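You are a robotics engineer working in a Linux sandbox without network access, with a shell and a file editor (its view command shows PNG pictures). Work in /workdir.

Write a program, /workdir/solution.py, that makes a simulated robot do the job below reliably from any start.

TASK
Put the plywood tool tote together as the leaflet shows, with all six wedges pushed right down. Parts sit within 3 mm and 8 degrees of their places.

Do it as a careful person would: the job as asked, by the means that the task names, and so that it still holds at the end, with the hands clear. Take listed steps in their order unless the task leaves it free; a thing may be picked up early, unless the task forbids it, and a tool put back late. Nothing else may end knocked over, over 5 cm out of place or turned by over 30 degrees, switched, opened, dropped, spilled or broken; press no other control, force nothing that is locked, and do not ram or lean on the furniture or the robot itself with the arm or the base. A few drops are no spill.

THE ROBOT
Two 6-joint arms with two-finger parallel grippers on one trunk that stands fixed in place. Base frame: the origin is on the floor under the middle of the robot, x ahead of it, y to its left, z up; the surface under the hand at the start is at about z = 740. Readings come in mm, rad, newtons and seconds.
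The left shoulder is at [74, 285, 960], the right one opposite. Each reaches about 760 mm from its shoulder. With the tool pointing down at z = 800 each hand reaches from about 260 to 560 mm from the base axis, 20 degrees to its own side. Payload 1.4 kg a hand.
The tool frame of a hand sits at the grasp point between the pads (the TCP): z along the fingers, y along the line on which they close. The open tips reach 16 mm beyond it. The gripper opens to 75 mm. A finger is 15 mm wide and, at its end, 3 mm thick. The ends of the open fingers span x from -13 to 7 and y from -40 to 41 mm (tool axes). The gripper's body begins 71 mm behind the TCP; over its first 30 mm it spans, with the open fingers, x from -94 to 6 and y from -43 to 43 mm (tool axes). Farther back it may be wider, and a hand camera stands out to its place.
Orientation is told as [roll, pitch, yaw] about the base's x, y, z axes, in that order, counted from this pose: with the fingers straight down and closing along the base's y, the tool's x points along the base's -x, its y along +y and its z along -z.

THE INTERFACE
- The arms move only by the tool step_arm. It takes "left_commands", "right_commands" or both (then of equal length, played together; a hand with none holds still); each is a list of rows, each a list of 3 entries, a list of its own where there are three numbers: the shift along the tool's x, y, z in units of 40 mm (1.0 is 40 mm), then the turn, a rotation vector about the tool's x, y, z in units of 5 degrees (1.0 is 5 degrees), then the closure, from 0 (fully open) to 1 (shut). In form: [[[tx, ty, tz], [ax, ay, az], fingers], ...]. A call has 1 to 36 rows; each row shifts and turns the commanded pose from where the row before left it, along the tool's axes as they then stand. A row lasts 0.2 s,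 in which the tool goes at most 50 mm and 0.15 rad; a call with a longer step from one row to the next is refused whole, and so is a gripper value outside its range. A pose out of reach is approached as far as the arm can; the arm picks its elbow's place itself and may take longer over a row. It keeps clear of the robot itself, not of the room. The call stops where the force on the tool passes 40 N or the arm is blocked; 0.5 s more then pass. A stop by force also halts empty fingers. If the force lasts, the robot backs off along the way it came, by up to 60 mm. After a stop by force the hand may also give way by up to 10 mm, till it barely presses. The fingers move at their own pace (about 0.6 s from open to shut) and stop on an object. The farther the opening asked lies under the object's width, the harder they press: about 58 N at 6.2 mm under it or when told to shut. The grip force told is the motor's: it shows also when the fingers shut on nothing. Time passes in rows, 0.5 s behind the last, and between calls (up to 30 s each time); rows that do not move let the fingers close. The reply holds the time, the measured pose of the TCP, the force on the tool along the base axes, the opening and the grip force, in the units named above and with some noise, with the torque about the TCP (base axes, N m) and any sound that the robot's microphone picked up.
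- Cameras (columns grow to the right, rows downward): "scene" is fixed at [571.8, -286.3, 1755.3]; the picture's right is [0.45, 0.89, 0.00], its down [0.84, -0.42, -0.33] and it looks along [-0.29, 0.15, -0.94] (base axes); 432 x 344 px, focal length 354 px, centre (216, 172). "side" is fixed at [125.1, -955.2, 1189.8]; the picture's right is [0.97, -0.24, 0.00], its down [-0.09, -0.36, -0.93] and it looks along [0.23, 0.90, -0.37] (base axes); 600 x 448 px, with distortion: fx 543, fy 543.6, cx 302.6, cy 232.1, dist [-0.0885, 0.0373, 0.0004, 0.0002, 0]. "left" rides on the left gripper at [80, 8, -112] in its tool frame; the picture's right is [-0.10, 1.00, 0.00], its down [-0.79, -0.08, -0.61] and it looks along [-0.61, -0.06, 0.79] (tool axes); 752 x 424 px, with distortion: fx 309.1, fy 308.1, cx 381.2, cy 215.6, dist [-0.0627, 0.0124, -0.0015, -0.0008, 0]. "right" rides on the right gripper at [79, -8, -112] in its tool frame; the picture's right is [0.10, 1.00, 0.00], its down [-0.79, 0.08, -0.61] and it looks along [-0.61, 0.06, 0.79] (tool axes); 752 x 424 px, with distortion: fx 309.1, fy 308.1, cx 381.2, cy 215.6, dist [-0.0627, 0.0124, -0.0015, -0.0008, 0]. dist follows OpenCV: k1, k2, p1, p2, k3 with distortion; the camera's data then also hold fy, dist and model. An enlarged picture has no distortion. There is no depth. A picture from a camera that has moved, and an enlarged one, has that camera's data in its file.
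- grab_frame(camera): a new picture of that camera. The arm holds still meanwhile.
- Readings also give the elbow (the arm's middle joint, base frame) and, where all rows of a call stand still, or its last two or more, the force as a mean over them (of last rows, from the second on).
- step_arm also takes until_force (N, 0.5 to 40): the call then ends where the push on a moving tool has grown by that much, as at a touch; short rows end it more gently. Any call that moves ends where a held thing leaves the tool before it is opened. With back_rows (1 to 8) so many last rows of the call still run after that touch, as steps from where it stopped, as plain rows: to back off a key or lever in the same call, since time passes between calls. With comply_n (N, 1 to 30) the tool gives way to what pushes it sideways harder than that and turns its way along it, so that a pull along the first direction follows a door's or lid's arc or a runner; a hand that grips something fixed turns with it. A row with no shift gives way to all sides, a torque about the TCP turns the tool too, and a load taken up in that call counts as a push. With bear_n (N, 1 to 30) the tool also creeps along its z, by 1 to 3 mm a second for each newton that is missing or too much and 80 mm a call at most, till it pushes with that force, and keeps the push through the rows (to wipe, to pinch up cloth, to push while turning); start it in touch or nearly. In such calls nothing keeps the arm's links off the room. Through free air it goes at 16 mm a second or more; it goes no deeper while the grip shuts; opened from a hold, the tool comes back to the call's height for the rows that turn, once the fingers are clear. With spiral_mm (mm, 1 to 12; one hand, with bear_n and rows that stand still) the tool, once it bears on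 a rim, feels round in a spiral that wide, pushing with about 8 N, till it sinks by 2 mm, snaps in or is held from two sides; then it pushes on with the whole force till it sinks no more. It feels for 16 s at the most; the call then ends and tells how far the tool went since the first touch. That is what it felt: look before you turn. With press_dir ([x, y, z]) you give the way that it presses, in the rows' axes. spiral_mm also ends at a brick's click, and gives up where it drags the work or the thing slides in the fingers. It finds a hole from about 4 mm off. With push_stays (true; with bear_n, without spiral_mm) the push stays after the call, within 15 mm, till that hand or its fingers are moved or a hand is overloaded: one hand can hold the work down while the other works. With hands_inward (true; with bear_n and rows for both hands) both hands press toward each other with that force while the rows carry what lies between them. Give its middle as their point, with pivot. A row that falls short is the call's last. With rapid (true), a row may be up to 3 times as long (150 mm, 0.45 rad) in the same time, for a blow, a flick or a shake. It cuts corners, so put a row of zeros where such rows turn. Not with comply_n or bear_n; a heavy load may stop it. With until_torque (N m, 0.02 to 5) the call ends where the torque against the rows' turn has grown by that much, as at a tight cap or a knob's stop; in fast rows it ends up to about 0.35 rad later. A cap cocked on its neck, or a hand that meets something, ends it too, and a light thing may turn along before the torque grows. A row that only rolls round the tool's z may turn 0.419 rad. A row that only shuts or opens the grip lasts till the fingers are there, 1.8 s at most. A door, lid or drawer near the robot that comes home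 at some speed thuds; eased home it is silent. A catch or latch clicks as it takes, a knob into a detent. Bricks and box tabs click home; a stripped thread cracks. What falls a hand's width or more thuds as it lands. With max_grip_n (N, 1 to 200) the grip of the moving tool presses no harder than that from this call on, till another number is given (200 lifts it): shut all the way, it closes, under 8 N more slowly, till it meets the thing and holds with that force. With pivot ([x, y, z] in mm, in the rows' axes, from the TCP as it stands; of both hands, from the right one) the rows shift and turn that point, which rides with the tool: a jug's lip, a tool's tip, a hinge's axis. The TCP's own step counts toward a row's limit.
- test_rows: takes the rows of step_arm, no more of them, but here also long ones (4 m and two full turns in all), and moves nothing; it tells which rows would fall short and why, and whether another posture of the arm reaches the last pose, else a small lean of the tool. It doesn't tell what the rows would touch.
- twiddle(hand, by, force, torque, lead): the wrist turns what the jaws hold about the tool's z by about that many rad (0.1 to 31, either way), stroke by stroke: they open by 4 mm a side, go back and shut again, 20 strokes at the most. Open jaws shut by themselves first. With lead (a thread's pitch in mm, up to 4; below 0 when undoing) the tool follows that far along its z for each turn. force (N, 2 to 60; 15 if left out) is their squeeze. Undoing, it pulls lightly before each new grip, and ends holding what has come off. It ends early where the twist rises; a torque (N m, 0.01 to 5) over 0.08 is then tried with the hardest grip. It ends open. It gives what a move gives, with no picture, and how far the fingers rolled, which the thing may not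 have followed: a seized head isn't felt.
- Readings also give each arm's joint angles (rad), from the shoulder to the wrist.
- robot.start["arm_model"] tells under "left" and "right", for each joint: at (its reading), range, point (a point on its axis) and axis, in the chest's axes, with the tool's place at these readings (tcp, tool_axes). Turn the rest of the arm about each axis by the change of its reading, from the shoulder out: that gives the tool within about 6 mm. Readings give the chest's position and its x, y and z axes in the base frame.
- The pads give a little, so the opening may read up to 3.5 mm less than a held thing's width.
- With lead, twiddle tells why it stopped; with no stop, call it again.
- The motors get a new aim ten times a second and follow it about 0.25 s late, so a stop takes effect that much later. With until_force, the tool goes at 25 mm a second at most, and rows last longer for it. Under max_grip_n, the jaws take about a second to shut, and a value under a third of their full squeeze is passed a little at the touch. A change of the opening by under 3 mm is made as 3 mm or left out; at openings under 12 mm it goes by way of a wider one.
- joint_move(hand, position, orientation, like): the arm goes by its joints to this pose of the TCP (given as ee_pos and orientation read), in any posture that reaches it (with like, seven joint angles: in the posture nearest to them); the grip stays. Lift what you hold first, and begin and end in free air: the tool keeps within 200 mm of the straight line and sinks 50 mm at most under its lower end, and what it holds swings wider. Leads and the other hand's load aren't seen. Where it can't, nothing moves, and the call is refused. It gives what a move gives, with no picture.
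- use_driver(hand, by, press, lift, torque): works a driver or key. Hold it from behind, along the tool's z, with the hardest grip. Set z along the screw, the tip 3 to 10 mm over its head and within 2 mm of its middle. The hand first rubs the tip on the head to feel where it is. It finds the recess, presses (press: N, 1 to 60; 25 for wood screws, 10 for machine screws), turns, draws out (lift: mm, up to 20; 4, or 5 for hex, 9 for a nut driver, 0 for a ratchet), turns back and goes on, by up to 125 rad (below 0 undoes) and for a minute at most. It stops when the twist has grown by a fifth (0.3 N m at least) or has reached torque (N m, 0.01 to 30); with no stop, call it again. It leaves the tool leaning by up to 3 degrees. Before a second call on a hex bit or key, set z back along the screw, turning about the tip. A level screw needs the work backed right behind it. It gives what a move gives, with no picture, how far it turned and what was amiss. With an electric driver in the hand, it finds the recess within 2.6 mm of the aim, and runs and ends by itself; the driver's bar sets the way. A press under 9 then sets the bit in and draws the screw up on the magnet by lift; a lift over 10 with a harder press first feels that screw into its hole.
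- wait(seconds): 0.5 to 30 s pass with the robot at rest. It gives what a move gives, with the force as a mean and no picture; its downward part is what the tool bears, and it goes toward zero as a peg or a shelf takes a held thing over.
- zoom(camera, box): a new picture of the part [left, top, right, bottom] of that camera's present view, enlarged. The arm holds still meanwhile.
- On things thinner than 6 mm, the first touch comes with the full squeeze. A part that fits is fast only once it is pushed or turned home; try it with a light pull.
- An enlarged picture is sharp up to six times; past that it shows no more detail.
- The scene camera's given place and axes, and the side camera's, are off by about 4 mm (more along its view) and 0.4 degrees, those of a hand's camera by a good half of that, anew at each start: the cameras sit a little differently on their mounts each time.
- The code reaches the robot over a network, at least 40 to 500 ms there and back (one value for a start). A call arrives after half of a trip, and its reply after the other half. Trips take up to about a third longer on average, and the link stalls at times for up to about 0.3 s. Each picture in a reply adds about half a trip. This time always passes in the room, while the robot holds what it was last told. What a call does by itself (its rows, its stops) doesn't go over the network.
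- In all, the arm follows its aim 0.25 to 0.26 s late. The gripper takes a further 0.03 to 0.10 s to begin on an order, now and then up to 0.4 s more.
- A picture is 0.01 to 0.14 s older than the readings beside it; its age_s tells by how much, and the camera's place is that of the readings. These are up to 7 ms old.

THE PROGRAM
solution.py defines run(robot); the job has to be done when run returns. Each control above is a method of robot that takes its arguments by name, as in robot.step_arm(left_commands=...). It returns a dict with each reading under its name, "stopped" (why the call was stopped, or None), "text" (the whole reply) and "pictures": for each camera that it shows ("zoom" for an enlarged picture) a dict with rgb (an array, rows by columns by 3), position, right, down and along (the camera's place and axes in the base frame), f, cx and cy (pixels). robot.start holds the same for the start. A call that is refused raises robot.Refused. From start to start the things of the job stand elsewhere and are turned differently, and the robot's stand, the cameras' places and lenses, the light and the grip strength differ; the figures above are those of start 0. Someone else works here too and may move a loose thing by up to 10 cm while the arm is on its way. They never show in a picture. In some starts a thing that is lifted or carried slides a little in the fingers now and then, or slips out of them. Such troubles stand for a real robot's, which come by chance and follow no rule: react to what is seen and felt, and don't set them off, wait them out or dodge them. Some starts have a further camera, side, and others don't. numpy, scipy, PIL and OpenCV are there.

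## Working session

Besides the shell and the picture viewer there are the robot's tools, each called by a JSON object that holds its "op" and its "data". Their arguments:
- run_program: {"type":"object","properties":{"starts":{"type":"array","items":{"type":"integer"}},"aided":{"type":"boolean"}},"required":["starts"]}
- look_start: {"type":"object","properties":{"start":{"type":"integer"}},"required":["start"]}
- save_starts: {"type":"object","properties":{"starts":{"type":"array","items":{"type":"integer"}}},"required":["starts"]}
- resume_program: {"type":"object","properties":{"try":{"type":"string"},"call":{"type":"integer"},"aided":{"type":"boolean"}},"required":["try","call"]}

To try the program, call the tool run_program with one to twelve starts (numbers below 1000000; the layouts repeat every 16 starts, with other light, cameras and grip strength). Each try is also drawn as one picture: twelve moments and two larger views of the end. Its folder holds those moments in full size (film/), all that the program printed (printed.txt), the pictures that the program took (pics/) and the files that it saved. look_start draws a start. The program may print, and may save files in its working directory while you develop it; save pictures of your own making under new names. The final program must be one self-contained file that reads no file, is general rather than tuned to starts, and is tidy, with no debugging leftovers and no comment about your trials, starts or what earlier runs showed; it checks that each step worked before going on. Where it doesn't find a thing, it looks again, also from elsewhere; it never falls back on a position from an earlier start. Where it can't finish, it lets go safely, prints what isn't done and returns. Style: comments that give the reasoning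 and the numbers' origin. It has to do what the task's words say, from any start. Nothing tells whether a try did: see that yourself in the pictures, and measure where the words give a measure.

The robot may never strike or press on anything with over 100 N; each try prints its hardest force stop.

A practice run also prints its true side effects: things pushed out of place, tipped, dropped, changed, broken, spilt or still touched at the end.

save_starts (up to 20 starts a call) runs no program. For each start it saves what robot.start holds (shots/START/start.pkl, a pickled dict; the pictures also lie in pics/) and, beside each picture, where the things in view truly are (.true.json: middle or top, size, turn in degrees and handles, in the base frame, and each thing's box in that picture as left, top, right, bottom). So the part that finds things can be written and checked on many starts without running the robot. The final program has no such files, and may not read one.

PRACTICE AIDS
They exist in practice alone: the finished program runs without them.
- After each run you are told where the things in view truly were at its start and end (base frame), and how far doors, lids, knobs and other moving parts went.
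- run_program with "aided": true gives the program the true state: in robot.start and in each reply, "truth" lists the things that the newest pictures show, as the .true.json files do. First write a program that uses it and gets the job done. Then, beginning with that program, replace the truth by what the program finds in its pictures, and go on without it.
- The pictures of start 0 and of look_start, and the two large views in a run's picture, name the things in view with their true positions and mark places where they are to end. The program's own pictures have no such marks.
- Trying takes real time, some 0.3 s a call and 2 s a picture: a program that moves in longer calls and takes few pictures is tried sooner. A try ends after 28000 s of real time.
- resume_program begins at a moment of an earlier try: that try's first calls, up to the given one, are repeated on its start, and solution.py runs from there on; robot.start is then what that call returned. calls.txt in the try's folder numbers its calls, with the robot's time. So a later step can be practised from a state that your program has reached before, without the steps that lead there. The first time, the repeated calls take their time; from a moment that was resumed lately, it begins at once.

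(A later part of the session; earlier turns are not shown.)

```bash
cd /workdir; ls; wc -l src/*.py dev/*.py; cat solution.py
```

```text
dev
mont.py
pics
runs
shots
solution.py
src
start0
tmp
tr.py
unlog.py
    88 src/a_base.py
   159 src/b_shapes.py
   249 src/c_fit.py
    65 src/d_kin.py
   289 src/e_arm.py
   148 src/f_find.py
   198 src/g_bench.py
   192 src/h_survey.py
   139 src/i_plan.py
    48 dev/basic.py
    82 dev/h.py
    30 dev/kin.py
    48 dev/lib.py
    19 dev/ortho.py
    11 dev/plot.py
    18 dev/raw.py
    12 dev/t1.py
    34 dev/t10.py
    23 dev/t11.py
    15 dev/t12.py
    31 dev/t2.py
    34 dev/t3.py
    20 dev/t4.py
    11 dev/t5.py
    41 dev/t6.py
    16 dev/t7.py
    10 dev/t8.py
    12 dev/t9.py
  2042 total
import sys; sys.path.insert(0,'/workdir/dev')
import h
from h import *
h.OV='keep'
def run(robot):
    robot=begin(robot)
    def main():
        b=Survey(robot)
        try: b.survey()
        finally: keep('survey',b)
    guarded(main)
```

```bash
cd /workdir; cat src/a_base.py src/b_shapes.py src/c_fit.py
```

```text
import itertools

import cv2
import numpy as np
from scipy.spatial import ConvexHull
from scipy.spatial.transform import Rotation

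# ---------------------------------------------------------------------------
# Poses (4 x 4 matrices; mm and rad unless a name says degrees)
# ---------------------------------------------------------------------------

X, Y, Z = np.eye(3)
DEG = np.pi / 180
TOOL_DOWN = np.diag([-1.0, 1.0, -1.0])      # tool axes at orientation [0, 0, 0]
HALF_TURN = np.diag([-1.0, -1.0, 1.0, 1.0])     # about z; it leaves every part as it is
norm = np.linalg.norm


class Trouble(Exception):
    """A step has not worked."""


def unit(v):
    return np.asarray(v, float) / max(norm(v), 1e-12)


def cross(a, b):
    """np.cross for the last axis, without its overhead."""
    return a[..., [1, 2, 0]] * b[..., [2, 0, 1]] - a[..., [2, 0, 1]] * b[..., [1, 2, 0]]


def rot(vector):
    return cv2.Rodrigues(np.asarray(vector, float))[0]


def rotvec(R):
    return Rotation.from_matrix(R[:3, :3]).as_rotvec()


def pose(p=(0, 0, 0), R=None):
    T = np.eye(4)
    T[:3, 3] = p
    if R is not None:
        T[:3, :3] = R
    return T


def flat_pose(x, y, z, yaw):
    return pose((x, y, z), rot(Z * yaw))


def inv(T):
    return pose(-T[:3, :3].T @ T[:3, 3], T[:3, :3].T)


def apply(T, points):
    return np.asarray(points, float) @ T[:3, :3].T + T[:3, 3]


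def carried(T, points):
    """Points (n, m, 3) or (m, 3), taken along by each of the poses T (n, 4, 4)."""
    return points @ T[:, :3, :3].transpose(0, 2, 1) + T[:, None, :3, 3]


def shifted(T, v):
    return pose(v) @ T


def twisted(T, twist, pivot=None):
    """T shifted by twist[:3] and turned by twist[3:] about pivot (base axes)."""
    pivot = T[:3, 3] if pivot is None else pivot
    R = rot(twist[3:])
    return pose(R @ (T[:3, 3] - pivot) + pivot + twist[:3], R @ T[:3, :3])


def difference(A, B):
    """The twist that takes pose B to pose A."""
    return np.r_[A[:3, 3] - B[:3, 3], rotvec(A[:3, :3] @ B[:3, :3].T)]


def heading(T):
    return np.arctan2(T[1, 0], T[0, 0])


def angle_between(a, b):
    return np.arccos(np.clip(unit(a) @ unit(b), -1, 1))


# ---------------------------------------------------------------------------
# Solid models. Sizes were measured in enlarged pictures of the parts.
# ---------------------------------------------------------------------------

def box(x0, x1, y0, y1, z0, z1):
    return np.array(list(itertools.product((x0, x1), (y0, y1), (z0, z1))), float)


def slab(outline, thickness=9.0):
    """A convex outline in x and z, cut from the 9 mm ply."""
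    return np.array([(x, s * thickness / 2, z) for x, z in outline for s in (-1, 1)], float)


def strip(x0, x1, z0, z1):
    return box(x0, x1, -4.5, 4.5, z0, z1)


def mirrored(solids):
    """The solids and their mirror images across x = 0."""
    return solids + [s * (-1, 1, 1) for s in solids]


class Shape:
    """A union of convex solids, with points spread along its outer edges. The first solid's edges may be rounded."""

    def __init__(self, solids, step=None, rounding=0.0):
        self.solids = solids
        faces = [self._planes(s) for s in solids]
        most = max(len(f) for f in faces)
        self.planes = np.array([np.vstack([f] + [f[:1]] * (most - len(f))) for f in faces])
        self.corners = np.vstack(solids)
        self.low, self.high = self.corners.min(0), self.corners.max(0)
        self.middle = (self.low + self.high) / 2
        self.radius = norm(self.corners - self.middle, axis=1).max()
        self.edge = np.zeros((0, 14))
        if step:
            self.edge = np.vstack([self._edge_points(s, f, step, rounding * (s is solids[0])) for s, f in zip(solids, faces)])
        self.outline = self.edge[np.unique((self.edge[:, :3] / 9).round(), axis=0, return_index=True)[1], :3]

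    @staticmethod
    def _planes(solid):
        planes = ConvexHull(solid).equations
        return planes[np.unique(planes.round(4) + 0.0, axis=0, return_index=True)[1]]

    def _edge_points(self, solid, planes, step, rounding):
        """Rows of point, direction, the two faces' normals, length and rounding. Seams,
        where a face is covered by a neighbouring solid, are left out."""
        on = np.abs(solid @ planes[:, :3].T + planes[:, 3]) < 1e-3
        rows = [np.zeros((0, 14))]
        for i, j in itertools.combinations(range(len(planes)), 2):
            ends = solid[on[:, i] & on[:, j]]
            if len(ends) < 2:
                continue
            n1, n2 = planes[i, :3], planes[j, :3]
            along = unit(cross(n1, n2))
            a, b = ends[(ends @ along).argmin()], ends[(ends @ along).argmax()]
            if norm(b - a) < 3:
                continue
            count = max(1, round(norm(b - a) / step))
            points = a + np.outer((np.arange(count) + 0.5) / count, b - a)
            bare = np.ones(count, bool)
            for n, other in ((n1, n2), (n2, n1)):
                bare &= self.distance(points + 0.1 * n - 0.3 * unit(other - n * (n @ other))) > 0
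            rest = np.r_[along, n1, n2, norm(b - a) / count, rounding]
            rows.append(np.hstack([points[bare], np.tile(rest, (bare.sum(), 1))]))
        return np.vstack(rows)

    def _heights(self, points):
        """Height of each point over each face: faces, solids, points."""
        planes = self.planes.transpose(1, 0, 2)
        return planes[..., :3] @ points.T + planes[..., 3:]

    def distance(self, points):
        """Distance to the shape, negative inside; too small by a little near corners."""
        return self._heights(points).max(0).min(0)

    def hides(self, eye, points, margin):
        """Which points the shape, grown by margin, hides from the eye; a camera's own housing hides none."""
        a = self._heights(eye[None]) - margin
        if a.max(0).min() < 0:
            return np.zeros(len(points), bool)
        b = self._heights(points) - margin
        crossing = a / np.where(np.abs(a - b) < 1e-9, 1e-9, a - b)
        enter = np.where(a > 0, np.where(b > 0, 2.0, crossing), 0.0).max(0)
        leave = np.where((a <= 0) & (b > 0), crossing, 1.0).min(0)
        return (enter < leave).any(0)


def pierced_tongue(y, half_width, z0, z1):
    """The last 38 mm of a tenon or of the bar: a 12.6 x 9 mm wedge hole and a
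    tip with a 2 mm lead."""
    y0, y1 = y - half_width, y + half_width
    tip = np.vstack([box(122.3, 135, y0, y1, z0, z1), box(138, 138, y0 + 2, y1 - 2, z0 + 2, z1 - 2)])
    return [box(100, 109.7, y0, y1, z0, z1), box(109.7, 122.3, y0, y - 4.5, z0, z1),
            box(109.7, 122.3, y + 4.5, y1, z0, z1), tip]


TABLE = 740.0
HOLE_X = 116.0          # wedge holes, from the middle of the floor or the bar
END_X = 104.5           # middle of an end panel when it is home
TENON_Y = 30.0
SIDE_Y = 55.5
DIVIDER_X = 33.3
DECK_Z = 36.0           # top of the floor and its tenons over the table
WINDOW_Z = 126.0        # middle of the ends' windows
SHANK, HEAD = 21.0, 26.0

# The floor's frame lies on the table under its middle, x along it.
FLOOR = Shape([box(-100, 100, -60, 60, 24, 36)] + mirrored(
    [box(62, 82, -57, 57, 0, 24)] + pierced_tongue(TENON_Y, 13, 24, 36) + pierced_tongue(-TENON_Y, 13, 24, 36)), 6, 1.2)
# A panel's frame lies at the middle of its lower edge, x along that edge.
END = Shape([strip(-80, 80, 0, 23.2), strip(-16.2, 16.2, 23.2, 36.8), strip(-80, 80, 36.8, 63),
             strip(-50.5, 50.5, 63, 90), slab([(-44, 90), (44, 90), (34.3, 117.2), (-34.3, 117.2)]),
             slab([(-28, 134.8), (28, 134.8), (24, 146), (18, 150), (-18, 150), (-24, 146)])] + mirrored(
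    [strip(43.8, 80, 23.2, 36.8), strip(60.5, 80, 63, 90),
     slab([(10.8, 117.2), (34.3, 117.2), (28, 134.8), (10.8, 134.8)])]), 6)
SIDE = Shape([strip(-99.5, 99.5, 0, 27), strip(-28.3, 28.3, 27, 54)] + mirrored(
    [strip(109.5, 121, 0, 27), strip(38.3, 121, 27, 54)]), 6)
DIVIDER = Shape([strip(-50.5, 50.5, 0, 27), strip(-72, 72, 27, 54)] + mirrored([strip(60.5, 72, 0, 27)]), 6)
BAR = Shape([box(-100, 100, -10, 10, -8, 8)] + mirrored(pierced_tongue(0, 10, -8, 8)), 6, 1.2)
# A wedge's frame lies under its head, x across the head's 12 mm.
WEDGE = Shape([box(-6, 6, -8, 8, 0, HEAD), box(-6, 6, -4.2, 4.2, -8.5, 0),
               np.vstack([box(-6, 6, -4.2, 4.2, -8.5, -8.5), box(-4, 4, -3, 3, -SHANK, -SHANK)])], 3, 1.1)
BLOCK_HOLES = 46.0 * np.arange(6) - 115
BLOCK = Shape([box(-138, 138, -20, -5, 0, 28), box(-138, 138, 5, 20, 0, 28)] +
              [box(max(x - 39, -138), x - 7, -5, 5, 0, 28) for x in BLOCK_HOLES] + [box(122, 138, -5, 5, 0, 28)], 7)
# A holder's x runs along its panels, which stand 55 mm apart on its 9 mm base.
HOLDER = Shape([box(-135, 135, -85, 85, 0, 9)] + mirrored(
    [box(24, 36, a, b, 9, 25) for a, b in ((-83, -60), (-50, -5), (5, 50), (60, 83))]), 8)
REST = Shape([box(-90, 90, -20, 20, 0, 9)] + mirrored([box(64, 76, -20, 20, 9, 19)]), 8)
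# The leaflet's board leans back toward +x from its lower edge.
LEAFLET = Shape([np.array([(x + back, y, z) for x, z in ((0, 2), (148, 271)) for y in (-210, 210) for back in (0, 3)])], 12)


class Body:
    """A shape at a pose, which may ride on another body."""

    def __init__(self, name, shape=None, T=None, parent=None, margin=-0.3):
        self.name, self.shape, self.parent, self.margin = name, shape, parent, margin
        self.local = np.eye(4) if T is None else T
        self.slack = 1.5        # mm by which its place on the table may be off

    @property
    def T(self):
        return self.local if self.parent is None else self.parent.T @ self.local

    @T.setter
    def T(self, T):
        self.local = T if self.parent is None else inv(self.parent.T) @ T

    def ride_on(self, parent):
        T = self.T
        self.parent = parent
        self.T = T

    def rides_on(self, other):
        return self is other or (self.parent is not None and self.parent.rides_on(other))


# ---------------------------------------------------------------------------
# Fitting the models' edges to pictures
# ---------------------------------------------------------------------------

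class Picture:
    """A picture and the body of the camera that took it; without rgb, one that is only thought of."""

    def __init__(self, data, camera):
        self.camera, self.rgb = camera, data.get("rgb")
        self.f = np.array([data["f"], data.get("fy") or data["f"]], float)
        # The given centre counts from the picture's corner, arrays from the first pixel's middle.
        self.centre = np.array([data["cx"], data["cy"]], float) - 0.5
        self.dist = np.array(data["dist"], float) if data.get("dist") is not None else np.zeros(5)
        self.size = np.array(data["size"] if self.rgb is None else self.rgb.shape[1::-1])
        if self.rgb is not None:
            # Logarithms make an edge in shadow as strong as one in the light. Shadows
            # hardly change the two colour ratios, so these count for more.
            r, g, b = cv2.split(np.log(cv2.GaussianBlur(self.rgb.astype(np.float32), (0, 0), 0.7) + 25))
            self.tones = cv2.merge([(r + g + b) / 3, 1.2 * (r - b), 1.2 * (r - g)])

    def project(self, points):
        """Pixels and depths of points of the base frame."""
        local = apply(inv(self.camera.T), points)
        depth = local[..., 2]
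        xy = np.clip(local[..., :2] / np.maximum(depth, 1.0)[..., None], -2, 2)
        x, y = xy[..., 0], xy[..., 1]
        k1, k2, p1, p2, k3 = self.dist
        r2 = x * x + y * y
        radial = 1 + r2 * (k1 + r2 * (k2 + r2 * k3))
        bent = np.stack([x * radial + 2 * p1 * x * y + p2 * (r2 + 2 * x * x),
                         y * radial + p1 * (r2 + 2 * y * y) + 2 * p2 * x * y], -1)
        return bent * self.f + self.centre, depth

    def within(self, pixels, depth, border=2):
        return (depth > 25) & (pixels > border).all(-1) & (pixels < self.size - 1 - border).all(-1)

    def rays(self, pixels):
        """Directions, in the base frame, of pixels (n, 2)."""
        K = np.array([[self.f[0], 0, self.centre[0]], [0, self.f[1], self.centre[1]], [0, 0, 1]])
        xy = cv2.undistortPoints(np.asarray(pixels, float).reshape(-1, 1, 2), K, self.dist)[:, 0]
        return np.c_[xy, np.ones(len(xy))] @ self.camera.T[:3, :3].T

    def sample(self, image, pixels):
        pixels = pixels.astype(np.float32)
        return cv2.remap(image, pixels[..., 0], pixels[..., 1], cv2.INTER_LINEAR, borderMode=cv2.BORDER_REPLICATE)


def lens_of(data):
    return {**{key: data.get(key) for key in ("f", "fy", "cx", "cy", "dist")}, "size": data["rgb"].shape[1::-1]}


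def unhidden(eye, points, bodies):
    """Which points none of the bodies hides from the eye."""
    seen = np.ones(len(points), bool)
    rays = points - eye
    lengths = norm(rays, axis=1)
    for body in bodies:
        T = body.T
        middle = apply(T, body.shape.middle) - eye
        nearest = rays * (np.clip(rays @ middle / lengths ** 2, 0, 1))[:, None]
        near = seen & (norm(nearest - middle, axis=1) < body.shape.radius + body.margin + 1)
        if near.any():
            back = inv(T)
            seen[near] = ~body.shape.hides(apply(back, eye), apply(back, points[near]), body.margin)
    return seen


def loose(shift, degrees, axes=None, pivot=(0, 0, 0)):
    """How far a pose may be off (one sigma), as columns of twists. The numbers
    hold along and about the given axes; the turns go round pivot, which is
    told from the body's origin in base axes."""
    axes = np.eye(3) if axes is None else axes[:3, :3]
    shift, turn = np.broadcast_to(shift, 3), np.broadcast_to(degrees, 3) * DEG
    columns = [np.r_[axes[:, i] * shift[i], 0, 0, 0] for i in range(3) if shift[i]]
    columns += [turn[i] * np.r_[cross(np.asarray(pivot, float), axes[:, i]), axes[:, i]] for i in range(3) if turn[i]]
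    return np.array(columns).T


def on_table(shift, degrees):
    return loose((shift, shift, 0), (0, 0, degrees))


class Fit:
    """Moves the free bodies (a dict of body: twists from loose()) till the edges
    of the shown bodies lie on edges in the pictures. Ply layers and shadows give
    false edges, so each model point keeps several candidates, and many poses
    are tried before the best few are polished."""

    PEAKS = 6           # candidate edges kept for a model point
    CLUTTER = 0.25      # strength that explains a point no better than chance
    WEIGHT = 0.25       # neighbouring points share their errors, so each counts a quarter

    def __init__(self, pictures, shown, hiding, free, tries=3):
        self.pictures, self.shown, self.hiding = pictures, shown, hiding
        self.free = sorted(free, key=lambda b: sum(b.rides_on(other) for other in free))
        self.basis = [free[b] for b in self.free]
        self.before = [(b.local, b.T[:3, :3]) for b in self.free]
        ends = np.cumsum([0] + [b.shape[1] for b in self.basis])
        self.spans = [slice(a, b) for a, b in zip(ends, ends[1:])]
        self.size = ends[-1]
        self.random = np.random.default_rng(0)
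        if tries:
            self._solve(tries)

    def undo(self):
        for body, (local, _) in zip(self.free, self.before):
            body.local = local

    def _place(self, z):
        self.undo()
        for body, basis, span in zip(self.free, self.basis, self.spans):
            body.T = twisted(body.T, basis @ z[span])

    def _points(self, picture):
        """Visible edge points: pixels, normals, lengths, px per mm, derivatives, owners, places."""
        camera = picture.camera.T
        eye = camera[:3, 3]
        rows, owners = [], []
        for k, body in enumerate(self.shown):
            T, e = body.T, body.shape.edge
            to_eye = apply(inv(T), eye) - e[:, :3]
            n1, n2 = e[:, 6:9], e[:, 9:12]
            f1, f2 = (to_eye * n1).sum(1, keepdims=True), (to_eye * n2).sum(1, keepdims=True)
            # A rounded edge shows where the line of sight grazes it.
            grazing = np.abs(f2) * n1 + np.abs(f1) * n2
            inset = e[:, 13:] * (grazing / norm(grazing, axis=1, keepdims=True) - n1 - n2)
            facing = np.maximum(f1, f2)[:, 0] > 0.03 * norm(to_eye, axis=1)
            row = [apply(T, e[:, :3] + inset), e[:, 3:6] @ T[:3, :3].T * e[:, 12:13], apply(T, e[:, :3])]
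            rows.append(np.hstack(row)[facing])
            owners.append(np.full(facing.sum(), k))
        rows, owners = np.vstack(rows), np.concatenate(owners)
        pixels, depth = picture.project(rows[:, :3])
        span = picture.project(rows[:, :3] + rows[:, 3:6] / 2)[0] - picture.project(rows[:, :3] - rows[:, 3:6] / 2)[0]
        keep = picture.within(pixels, depth) & (norm(span, axis=1) > 1.0)
        keep[keep] = unhidden(eye, rows[keep, 6:], self.hiding)
        points, owners, pixels, depth, span = rows[keep, :3], owners[keep], pixels[keep], depth[keep], span[keep]
        normal = span[:, ::-1] * (-1, 1) / norm(span, axis=1)[:, None]
        slope = np.stack([((picture.project(points + 0.1 * a)[0] - pixels) * normal).sum(1) * 10 for a in (X, Y, Z)], 1)
        J = np.zeros((len(points), self.size))
        for body, basis, columns in zip(self.free, self.basis, self.spans):
            sign = np.array([b.rides_on(body) for b in self.shown], float)[owners] - picture.camera.rides_on(body)
            J[:, columns] = sign[:, None] * np.hstack([slope, cross(points - body.T[:3, 3], slope)]) @ basis
        return pixels, normal, span, picture.f[0] / depth, J, owners, points

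    def _peaks(self, picture, pixels, normal, span, reach):
        """The strongest edges across each model point: offsets in pixels and strengths from 0 to 1."""
        most = int(min(max(reach.max(), self.PEAKS), 120)) + 2
        offsets = np.arange(-most - 1, most + 2)
        line = pixels[:, None] + offsets[None, :, None] * normal[:, None]
        profile = sum(picture.sample(picture.tones, line + t * span[:, None]) for t in (-0.32, -0.16, 0, 0.16, 0.32)) / 5
        step = norm(profile[:, 2:] - profile[:, :-2], axis=2)
        left, here, right = step[:, :-2], step[:, 1:-1], step[:, 2:]
        offsets = offsets[2:-2]
        peak = (here > left) & (here >= right) & (np.abs(offsets) <= reach[:, None])
        strength = np.where(peak, here ** 2 / (here ** 2 + 0.07 ** 2), 0)
        best = np.argsort(-strength * (1 - 0.3 * np.abs(offsets) / reach[:, None]), axis=1)[:, :self.PEAKS]
        place = offsets + 0.5 * (right - left) / np.maximum(2 * here - left - right, 1e-6)
        return np.take_along_axis(place, best, 1), np.take_along_axis(strength, best, 1)

    def _measure(self, z, spread):
        """Looks for edges round the pose z, as far as a covariance of z says they may be."""
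        self._place(z)
        found = []
        for picture in self.pictures:
            pixels, normal, span, scale, J, owners, points = self._points(picture)
            if len(pixels):
                # Half a pixel of noise, and 0.2 mm of rounding on the real edges.
                fine = np.hypot(0.5, 0.2 * scale)
                doubt = np.sqrt(((J @ spread) * J).sum(1))
                place, strength = self._peaks(picture, pixels, normal, span, 3 * doubt + 4 * fine + 1)
                found.append((place + (J @ z)[:, None], strength, J, fine, doubt, owners, points))
        if not found:
            return False
        self.place, self.strength, self.J, self.fine, self.doubt, self.owners, self.points = map(np.concatenate, zip(*found))
        return True

    def _match(self, zs, width, rows=slice(None)):
        miss = (self.place[rows][None] - (zs @ self.J[rows].T)[..., None]).astype(np.float32)
        like = self.strength[rows].astype(np.float32) * np.exp(-0.5 * (miss / width[rows, None].astype(np.float32)) ** 2)
        return miss, like

    def _score(self, zs, width, rows=slice(None), stride=1):
        like = self._match(zs, width, rows)[1].max(2)
        return self.WEIGHT * stride * np.log1p(like / self.CLUTTER).sum(1) - 0.5 * (zs ** 2).sum(1)

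    def _descend(self, zs, width, steps):
        for _ in range(steps):
            miss, like = self._match(zs, width)
            total = like.sum(2) + self.CLUTTER
            weight = self.WEIGHT * (1 - self.CLUTTER / total) / width ** 2
            pull = self.WEIGHT * (like * miss).sum(2) / total / width ** 2
            H = (self.J.T * weight[:, None]) @ self.J + np.eye(self.size)
            zs = zs + np.linalg.solve(H, (pull @ self.J - zs)[..., None])[..., 0]
        return zs, H

    def _search(self, z, spread, count, keep):
        """The best distinct poses near z, from count random ones."""
        zs = z + self.random.standard_normal((count, self.size)) @ np.linalg.cholesky(spread).T * 1.2
        zs[0] = z
        stride = max(1, len(self.J) // 250)
        scores = self._score(zs, np.hypot(self.fine, 0.35 * self.doubt), slice(None, None, stride), stride)
        scores[0] = np.inf
        zs = zs[np.argsort(-scores)]
        for share, survivors in ((0.35, 24), (0.17, 16), (0.08, 10), (0.03, 8)):
            width = np.hypot(self.fine, share * self.doubt)
            zs = self._descend(zs[:survivors], width, 3)[0]
            zs = zs[np.argsort(-self._score(zs, width))]
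            moved = zs @ self.J.T / width
            zs = zs[[k for k in range(len(zs)) if all(np.abs(moved[k] - m).mean() > 0.3 for m in moved[:k])]]
        return zs[:keep]

    def _solve(self, tries):
        self.z, self.spread = np.zeros(self.size), np.eye(self.size)
        self.score, self.support, self.hits = 0.0, np.zeros(0), np.zeros(0, int)
        if not self._measure(self.z, self.spread):
            return
        first = np.linalg.inv((self.J.T / np.hypot(2 * self.fine, 0.2 * self.doubt) ** 2) @ self.J * 8 / len(self.J)
                              + np.eye(self.size))
        results = []
        for z in self._search(self.z, self.spread, 400, tries):
            if self._measure(z, first):
                z = self._search(z, first, 60, 1)[0]
                if self._measure(z, 1e-6 * first):
                    zs, H = self._descend(z[None], self.fine, 4)
                    like = self._match(zs, 1.5 * self.fine)[1][0].max(1)
                    results.append((self._score(zs, self.fine)[0], zs[0], np.linalg.inv(H[0]), like, self.owners))
        if results:
            self.score, self.z, self.spread, self.support, self.hits = max(results, key=lambda r: r[0])
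        self._place(self.z)

    def foreseen(self):
        """The covariance that the pictures would give if half of the edges in view were found."""
        H = np.eye(self.size)
        for picture in self.pictures:
            scale, J = self._points(picture)[3:5]
            H += 0.5 * self.WEIGHT * (J.T / np.hypot(0.5, 0.2 * scale) ** 2) @ J
        return np.linalg.inv(H)

    def seen(self, body):
        """How many of the body's edge points are in view, and the share of them that lie on an edge."""
        mine = self.support[self.hits == (self.shown.index(body) if body in self.shown else -1)]
        return len(mine), float((mine > 0.25).mean()) if len(mine) else 0.0

    def agrees(self, bodies, least, share):
        """Whether at least so many of the bodies' edge points are in view, and this share of them found."""
        counts, shares = np.array([self.seen(body) for body in bodies]).T
        return counts.sum() >= least and counts @ shares >= share * counts.sum()
```

```bash
cd /workdir; cat src/d_kin.py src/e_arm.py
```

```text
# ---------------------------------------------------------------------------
# Kinematics. Lengths and ranges are those of robot.start["arm_model"]. The six
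# angles are: swing about the upright, shoulder, elbow and wrist pitch, wrist
# yaw, and roll; with the last two the same way round for both arms.
# ---------------------------------------------------------------------------

SHOULDER_OUT, UPPER_ARM, WRIST_LINK = 20.0, 264.0, 74.0
FOREARM, FOREARM_BEND = np.hypot(245, 60), np.arctan2(60, 245)
WRIST_TO_TCP = np.array([44.0, 0.0, 166.3])     # tool axes
LOWEST = np.array([-148, -88, 2, -88, -88, -118]) * DEG
HIGHEST = np.array([148, 118, 175, 88, 88, 118]) * DEG


def forward(q, foot):
    """Tool poses, joint points and joint axes for angles q (..., 6); foot lies on the first axis."""
    swing, shoulder, elbow, pitch, yaw, roll = np.moveaxis(np.asarray(q, float), -1, 0)[..., None]
    out = np.cos(swing) * X + np.sin(swing) * Y
    side = np.cos(swing) * Y - np.sin(swing) * X
    forearm = shoulder + elbow - FOREARM_BEND
    tilt = shoulder + elbow + pitch - np.pi / 2
    link, under = np.cos(tilt) * out - np.sin(tilt) * Z, -np.sin(tilt) * out - np.cos(tilt) * Z
    z, across = np.cos(yaw) * link + np.sin(yaw) * side, np.cos(yaw) * side - np.sin(yaw) * link
    x, y = np.cos(roll) * under + np.sin(roll) * across, np.cos(roll) * across - np.sin(roll) * under
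    p1 = foot + SHOULDER_OUT * out
    p2 = p1 + UPPER_ARM * (np.sin(shoulder) * out + np.cos(shoulder) * Z)
    p3 = p2 + FOREARM * (np.sin(forearm) * out + np.cos(forearm) * Z)
    wrist = p3 + WRIST_LINK * link
    T = np.zeros(x.shape[:-1] + (4, 4))
    T[..., :3, :3] = np.stack([x, y, z], -1)
    T[..., :3, 3] = wrist + T[..., :3, :3] @ WRIST_TO_TCP
    T[..., 3, 3] = 1
    points = np.stack([foot + 0 * out, p1, p2, p3, wrist, wrist], -2)
    return T, points, np.stack([Z + 0 * out, side, side, side, -under, z], -2)


def inverse(T, foot):
    """The angles, elbow up, for tool poses (..., 4, 4); NaN where the arm is too short."""
    x, y, z = (T[..., :3, i] for i in range(3))
    wrist = T[..., :3, 3] - T[..., :3, :3] @ WRIST_TO_TCP - foot
    swing = np.arctan2(wrist[..., 1], wrist[..., 0])
    out = np.cos(swing)[..., None] * X + np.sin(swing)[..., None] * Y
    side = cross(Z, out)
    yaw = np.arcsin(np.clip((z * side).sum(-1), -1, 1))
    roll = np.arctan2((x * side).sum(-1), (y * side).sum(-1))
    tilt = np.pi / 2 - np.arctan2((z * out).sum(-1), -z[..., 2])
    a = (wrist * out).sum(-1) - SHOULDER_OUT - WRIST_LINK * np.cos(tilt)
    b = wrist[..., 2] + WRIST_LINK * np.sin(tilt)
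    fold = (a * a + b * b - UPPER_ARM ** 2 - FOREARM ** 2) / (2 * UPPER_ARM * FOREARM)
    fold = np.arccos(np.where(np.abs(fold) < 1, fold, np.nan))
    shoulder = np.arctan2(a, b) - np.arctan2(FOREARM * np.sin(fold), UPPER_ARM + FOREARM * np.cos(fold))
    elbow = fold + FOREARM_BEND
    return np.stack([swing, shoulder, elbow, tilt - shoulder - elbow + np.pi / 2, yaw, roll], -1)


def jacobian(q, foot):
    T, points, axes = forward(q, foot)
    return np.hstack([cross(axes, T[:3, 3] - points), axes]).T


def spare(q):
    """The least angle left to any joint's stop, or to a stretched elbow."""
    left = np.minimum(q - LOWEST, HIGHEST - q).min(-1)
    return np.nan_to_num(np.minimum(left, (q[..., 2] - FOREARM_BEND) / 2 - 5 * DEG), nan=-1.0)


# ---------------------------------------------------------------------------
# The robot's own shape, in tool axes, measured in pictures of it
# ---------------------------------------------------------------------------

FINGERTIP = 16.0        # beyond the TCP
# Sections of a finger: z, x of the flat side, x of the web's edge, inner and outer y.
FINGER_CUTS = np.array([(16, 5.1, -6.6, 0, 3.1), (-11, 5.5, -30.9, 1, 7.9), (-50, 6.4, -62.6, 3, 23.2)])


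def finger_shape(sign):
    rings = [box(web, flat, sign * inner, sign * outer, z, z) for z, flat, web, inner, outer in FINGER_CUTS]
    base = box(-96, 7, sign * 3, sign * 24, -66, -50)
    shape = Shape([np.vstack(rings[:2]), np.vstack(rings[1:]), base], 3)
    # Only the long edges near the tip are sharp enough to be fitted.
    e = shape.edge
    shape.edge = e[(np.abs(e[:, 5]) > 0.3) & (e[:, 2] > np.where(e[:, 0] > 0, -50, -30))]
    return shape


def finger_points():
    """Points on both faces of the finger on the +y side, 8 mm apart at most so that no ply slips between."""
    back = np.array([-16, -9, -2, 4, 11, 20, 30, 41, 48, 53, 63])
    webs = np.array([-7, -13, -19, -25, -32, -40, -50, -63, -78, -96, -96])
    points = []
    for z, web in zip(-back, webs):
        flat, inner, outer = (np.interp(-z, -FINGER_CUTS[:, 0], FINGER_CUTS[:, i]) for i in (1, 3, 4))
        points += [(x, y, z) for x in np.linspace(web, flat, int((flat - web) / 8) + 2) for y in (inner, outer)]
    return np.array(points)


FINGERS = [finger_shape(1), finger_shape(-1)]
FINGER_POINTS = finger_points()
PALM = Shape([box(-96, 8, -45, 45, -88, -63), box(-73, -15, -27, 27, -195, -88)])
STALK = Shape([box(-15, 72, -10, 10, -126, -116), box(71, 102, -19, 19, -137, -105)])
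# Rails, motor, stalk and camera as balls: x, y, z, radius.
PALM_BALLS = np.array([(x, y, -76, 13) for x in np.linspace(-85, -4, 6) for y in np.linspace(-33, 33, 5)] +
                      [(-44, 0, z, 31) for z in (-105, -130, -155, -180)] + [(-84, 0, -95, 16)] +
                      [(x, 0, -121, 11) for x in (-5, 15, 35, 55)] + [(87, y, -121, 18) for y in (-8, 8)])


def hand_balls(opening, count):
    """Centres (count, m, 3) and radii (m) of a hand's balls in tool axes; the fingers' are points."""
    finger = FINGER_POINTS + np.broadcast_to(opening, count)[:, None, None] * Y / 2
    centres = np.concatenate([finger, finger * (1, -1, 1), np.tile(PALM_BALLS[:, :3], (count, 1, 1))], 1)
    return centres, np.r_[np.zeros(2 * len(FINGER_POINTS)), PALM_BALLS[:, 3]]


# Upper arm, forearm and wrist, each with x along it from its first joint and y along that joint's axis.
LINKS = [Shape([box(-45, 305, -42, 42, -38, 38)]), Shape([box(0, 285, -38, 38, -35, 50)]),
         Shape([box(0, 107, -34, 34, -30, 97)])]
# The beam that carries the arms, with their two mounts and the post of the head.
TRUNK = Shape([box(-80, 165, -432, 432, -165, -110), box(-80, -10, -35, 35, -110, 600),
               box(20, 100, 260, 340, -110, -30), box(20, 100, -340, -260, -110, -30)])


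# ---------------------------------------------------------------------------
# An arm: where its hand truly is, and how it is moved
# ---------------------------------------------------------------------------

STIFFNESS = np.array([80, 80, 80, 10, 10, 10.0])        # N m/rad, from pressing on the table
# Shaking the aim by a little more than each joint's friction lag keeps the joints
# from sticking. The signs make neighbouring joints cancel at the TCP.
SHAKE = np.array([0.55, 1.5, -1.0, 1.2, -1.2, 1.1]) * DEG
SHIFT_TURN = np.r_[1, 1, 1, DEG, DEG, DEG]
# The error between read and true pose: usual value and spread of each group of six
# numbers, from fitting the hand cameras' poses in many postures.
ERRORS = np.array([
    (np.r_[0, 0, 0, 0, -0.8, 0] * SHIFT_TURN, np.r_[5, 4, 2.5, 0.3, 0.4, 0.4] * SHIFT_TURN),    # the arm's foot
    (np.zeros(6), np.r_[0.5, 0.6, 0.8, 1.3, 2, 2.7] * DEG),                                     # joint zeros
    (np.r_[0.15, 0.04, 0.03, 0.4, 0.6, 0.35] * DEG, np.r_[0.1, 0.02, 0.02, 0.15, 0.25, 0.2] * DEG),     # give per N m
    (np.r_[0.14, 0, 0, 0.06, 0.04, 0.04] * DEG, np.r_[0.06, 0.01, 0.01, 0.03, 0.04, 0.04] * DEG),       # play
    (np.zeros(6), np.r_[0.7, 0.7, 1, 0.25, 0.25, 0.25] * SHIFT_TURN),                           # the hand on the wrist
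    (np.zeros(6), np.r_[0.6, 0.6, 0.6, 0.13, 0.13, 0.13] * SHIFT_TURN)])                        # the rest, near here
HERE = slice(30, 36)


def holding_torques(q):
    """What the motors need to carry the arm (N m); the masses are estimates."""
    T, points, axes = forward(q, np.zeros(3))
    places = np.stack([points[..., 1:3, :].mean(-2), points[..., 2:4, :].mean(-2), points[..., 4, :],
                       T[..., :3, :] @ (-44, 0, -105, 1)], -2)
    masses = np.array([1.2, 1.0, 0.5, 0.9]) * (np.array([1, 2, 3, 5]) >= np.arange(6)[:, None])
    moments = masses @ places - masses.sum(1)[:, None] * points
    return 9.81e-3 * (cross(moments, Z) * axes).sum(-1)


def link_frames(q, foot):
    """Frames of the three LINKS: (..., 3, 4, 4)."""
    _, points, axes = forward(q, foot)
    x = points[..., 2:5, :] - points[..., 1:4, :]
    x /= norm(x, axis=-1, keepdims=True)
    y = axes[..., 1:4, :]
    T = np.zeros(x.shape[:-1] + (4, 4))
    T[..., :3, :] = np.stack([x, y, cross(x, y), points[..., 1:4, :]], -1)
    T[..., 3, 3] = 1
    return T


def camera_pose(data):
    u, _, v = np.linalg.svd(np.array([data["right"], data["down"], data["along"]]).T)
    return pose(data["position"], u @ v)


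def eased(count):
    """count steps from 0 to 1 that begin and end at half pace."""
    pace = np.ones(count)
    pace[[0, -1]] = 0.5
    return np.cumsum(pace) / pace.sum()


class Arm:
    def __init__(self, robot, side):
        start = robot.start
        self.robot, self.side, self.other = robot, side, None
        self.sign = 1 if side == "left" else -1
        self.foot = np.array(start["chest position"]) + np.array(start["arm_model"][side]["point"][0]) * (1, 1, 0)
        self.error, self.doubt = ERRORS[:, 0].flatten(), np.diag(ERRORS[:, 1].flatten() ** 2)
        self.hand = Body(side + " hand", PALM, margin=2)
        self.camera = Body(side, None, inv(self.read_pose(start)) @ camera_pose(start["pictures"][side]), self.hand)
        self.fingers = [Body("finger", shape, parent=self.hand, margin=1) for shape in FINGERS]
        self.stalk = Body("stalk", STALK, parent=self.hand, margin=3)
        self.links = [Body("link", shape, margin=8) for shape in LINKS]
        self.bodies = [self.hand, self.stalk] + self.fingers + self.links
        self.q = self.aim = inverse(self.read_pose(start), self.foot)
        self.bias = np.zeros(6)     # what the aim has to lie beyond the angles wanted
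        self.opening, self.held = 75.0, None
        self.busy = False           # holding something down, or about to set a part in
        self.note(start)

    def read_pose(self, reply):
        R = Rotation.from_euler("xyz", reply[self.side + "_orientation"]).as_matrix()
        return pose(reply[self.side + "_ee_pos"], R @ TOOL_DOWN)

    def note(self, reply):
        """Takes in new readings. What pictures told about the error just here fades with the way gone."""
        q = inverse(self.read_pose(reply), self.foot)
        gone = np.abs(q - self.q).max()
        if gone > 0.15 * DEG:
            kept = 0.85 * np.exp(-gone / (25 * DEG))
            self.error[HERE] *= kept
            self.doubt[HERE] *= kept
            self.doubt[:, HERE] *= kept
            self.doubt[HERE, HERE] += (1 - kept ** 2) * np.diag(ERRORS[5, 1] ** 2)
        self.q, self.gap = q, reply[self.side + "_finger_gap"]
        for finger, sign in zip(self.fingers, (1, -1)):
            finger.local = pose(Y * sign * self.gap / 2)
        self.show(q, self.aim - q)

    def show(self, q, strain=0):
        """Puts the arm's bodies where they are at these readings."""
        self.hand.T = self.true_pose(q, strain)
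        for link, T in zip(self.links, link_frames(q + self.error[6:12], self.foot)):
            link.T = T

    def _model(self, q, strain):
        base, zeros, give, play, wrist, here = self.error.reshape(6, 6)
        torque = STIFFNESS * strain + holding_torques(q)
        slack = np.tanh(torque / (STIFFNESS * 0.25 * DEG))      # play is taken up within a quarter degree of strain
        q = q + zeros - give * torque - play * slack
        T = twisted(np.eye(4), base, self.foot) @ forward(q, self.foot)[0] @ pose(wrist[:3], rot(wrist[3:]))
        T[..., :3, :3] = rot(here[3:]) @ T[..., :3, :3]
        T[..., :3, 3] += here[:3]
        return T, q, torque, slack

    def true_pose(self, q, strain=0):
        return self._model(q, strain)[0]

    def _slopes(self):
        """How the hand's twist depends on the error's numbers."""
        T, q, torque, slack = self._model(self.q, self.aim - self.q)
        J = jacobian(q, self.foot)
        return np.hstack([loose(1, 1 / DEG, None, self.foot - T[:3, 3]), J, -J * torque, -J * slack,
                          loose(1, 1 / DEG, T), np.eye(6)])

    def looseness(self):
        H = self._slopes()
        return np.linalg.cholesky(H @ self.doubt @ H.T)

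    def learn(self, basis, z, spread):
        """A Kalman step: a fit has found the hand at basis @ z from where it was thought to be."""
        gain = self.doubt @ self._slopes().T @ np.linalg.inv(basis).T
        self.error = self.error + gain @ z
        self.doubt = self.doubt - gain @ (np.eye(6) - spread) @ gain.T
        self.show(self.q, self.aim - self.q)

    def reach(self, T, rounds=1):
        """The readings at which the hand truly is at the poses T; NaN where it is too far."""
        wanted = inverse(T, self.foot)
        q = wanted - self.error[6:12]
        for _ in range(rounds):
            q = q + wanted - inverse(self.true_pose(q, self.bias), self.foot)
        return q

    def angles(self, T):
        q = self.reach(T, 3)
        if not spare(q) > -3 * DEG:
            raise Trouble(f"the {self.side} hand can't reach {T[:3, 3].round()}")
        return q

    def run(self, path):
        """Plays aims, one a row. Returns why it was stopped, or None."""
        poses = [forward(self.aim, self.foot)[0]]
        for a, b in zip([self.aim] + list(path), path):
            step = difference(forward(b, self.foot)[0], poses[-1])
            count = int(max(norm(step[:3]) / 45, norm(step[3:]) / 0.135)) + 1     # a tenth under a row's limits
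            poses += list(forward(a + np.outer(np.arange(1, count + 1) / count, b - a), self.foot)[0])
        steps = [inv(a) @ b for a, b in zip(poses, poses[1:])]
        rows = [[(s[:3, 3] / 40).tolist(), (rotvec(s) / (5 * DEG)).tolist(), 1 - self.opening / 75] for s in steps]
        for first in range(0, len(rows), 36):
            reply = self.robot.step_arm(**{self.side + "_commands": rows[first:first + 36]})
            self.aim = inverse(poses[min(first + 36, len(rows))], self.foot)
            self.note(reply)
            self.other.note(reply)
            if reply["stopped"]:
                self.reset_aim(self.read_pose(reply))
                return reply["stopped"]
        return None

    def reset_aim(self, T):
        """After a stop the aim is unknown; a move by the joints to where the hand is sets it anew."""
        self.aim = inverse(T, self.foot)
        try:
            orientation = Rotation.from_matrix(T[:3, :3] @ TOOL_DOWN).as_euler("xyz")
            self.note(self.robot.joint_move(hand=self.side, position=T[:3, 3].tolist(), orientation=orientation.tolist()))
        except self.robot.Refused:
            pass

    def follow(self, corners):
        """Moves by the joints through the corners."""
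        corners = np.array([self.q] + list(corners))
        fine = np.vstack([corners[:1]] + [np.linspace(a, b, 9)[1:] for a, b in zip(corners, corners[1:])])
        poses = forward(fine, self.foot)[0]
        steps = np.array([difference(b, a) for a, b in zip(poses, poses[1:])])
        rows = np.r_[0, np.cumsum(np.maximum(norm(steps[:, :3], axis=1) / 40, norm(steps[:, 3:], axis=1) / 0.125))]
        self.bias = self.bias * np.exp(-rows[-1] / 15)
        at = eased(int(rows[-1]) + 2) * rows[-1]
        return self.run(np.stack([np.interp(at, rows, column) for column in fine.T], 1) + self.bias)

    def line(self, T, pace=20.0, shake=0.0, calm=0, force=np.zeros(3)):
        """Moves straight to the true pose T at pace mm a row, shaking the aim by a share of SHAKE;
        calm more rows let the shaking die down there. force (N) is what it then presses with."""
        start = self.hand.T
        way = difference(T, start)
        count = int(max(norm(way[:3]), 300 * norm(way[3:])) / pace) + 1
        path = [self.angles(twisted(start, way * share)) for share in eased(count)]
        path = np.array(path + path[-1:] * (calm + bool(shake)))
        wrench = np.r_[force, cross(FINGERTIP * T[:3, 2], force)]
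        push = jacobian(path[-1], self.foot).T @ wrench / 1000 / STIFFNESS
        swings = np.r_[np.full(count, shake), np.linspace(shake, 0.2 * shake, calm), [0] * bool(shake)]
        swings *= (-1) ** np.arange(len(path))
        rising = np.minimum(np.arange(1, len(path) + 1) / max(count, 4), 1) if len(path) > 3 else np.ones(len(path))
        return self.run(path + self.bias + np.outer(swings, SHAKE) + np.outer(rising, push))

    def settle(self, T, miss, tries=3):
        """Comes to rest at T, again and again till miss() is under 1."""
        for _ in range(tries):
            stopped = self.line(T, 10, 1.0, 6)
            if stopped:
                return stopped
            if miss() < 1:
                break
            # What is left is part load and part chance, so half of it goes into the bias.
            self.bias = np.clip(self.bias + 0.5 * (self.angles(T) - self.q), -1.5 * DEG, 1.5 * DEG)
        return None

    def relax(self):
        """Takes the strain out, so that nothing springs when the fingers open."""
        return self.run([(self.aim + self.q) / 2, self.q + self.bias])

    def set_opening(self, opening):
        self.opening = opening
        return self.run([self.aim])

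    def balls(self, q, opening, load=True):
        """The arm at angles q (n, 6) as balls: centres (n, m, 3) and radii (m)."""
        T, q = self._model(np.atleast_2d(q), 0)[:2]
        local, radii = hand_balls(opening, len(q))
        if load and self.held:
            outline = apply(self.held.local, self.held.shape.outline)
            local = np.concatenate([local, np.tile(outline, (len(q), 1, 1))], 1)
            radii = np.r_[radii, np.zeros(len(outline))]
        _, joints, axes = forward(q, self.foot + self.error[:3])
        along = np.linspace(0.2, 1, 5)[:, None]
        links = [joints[:, None, 1] + (0.5 + along / 2) * (joints[:, None, 2] - joints[:, None, 1]),
                 joints[:, None, 2] + along * (joints[:, None, 3] - joints[:, None, 2]),
                 joints[:, None, 4] + 62 * axes[:, None, 4]]
        return np.concatenate([carried(T, local)] + links, 1), np.r_[radii, np.full(11, 45.0)]
```

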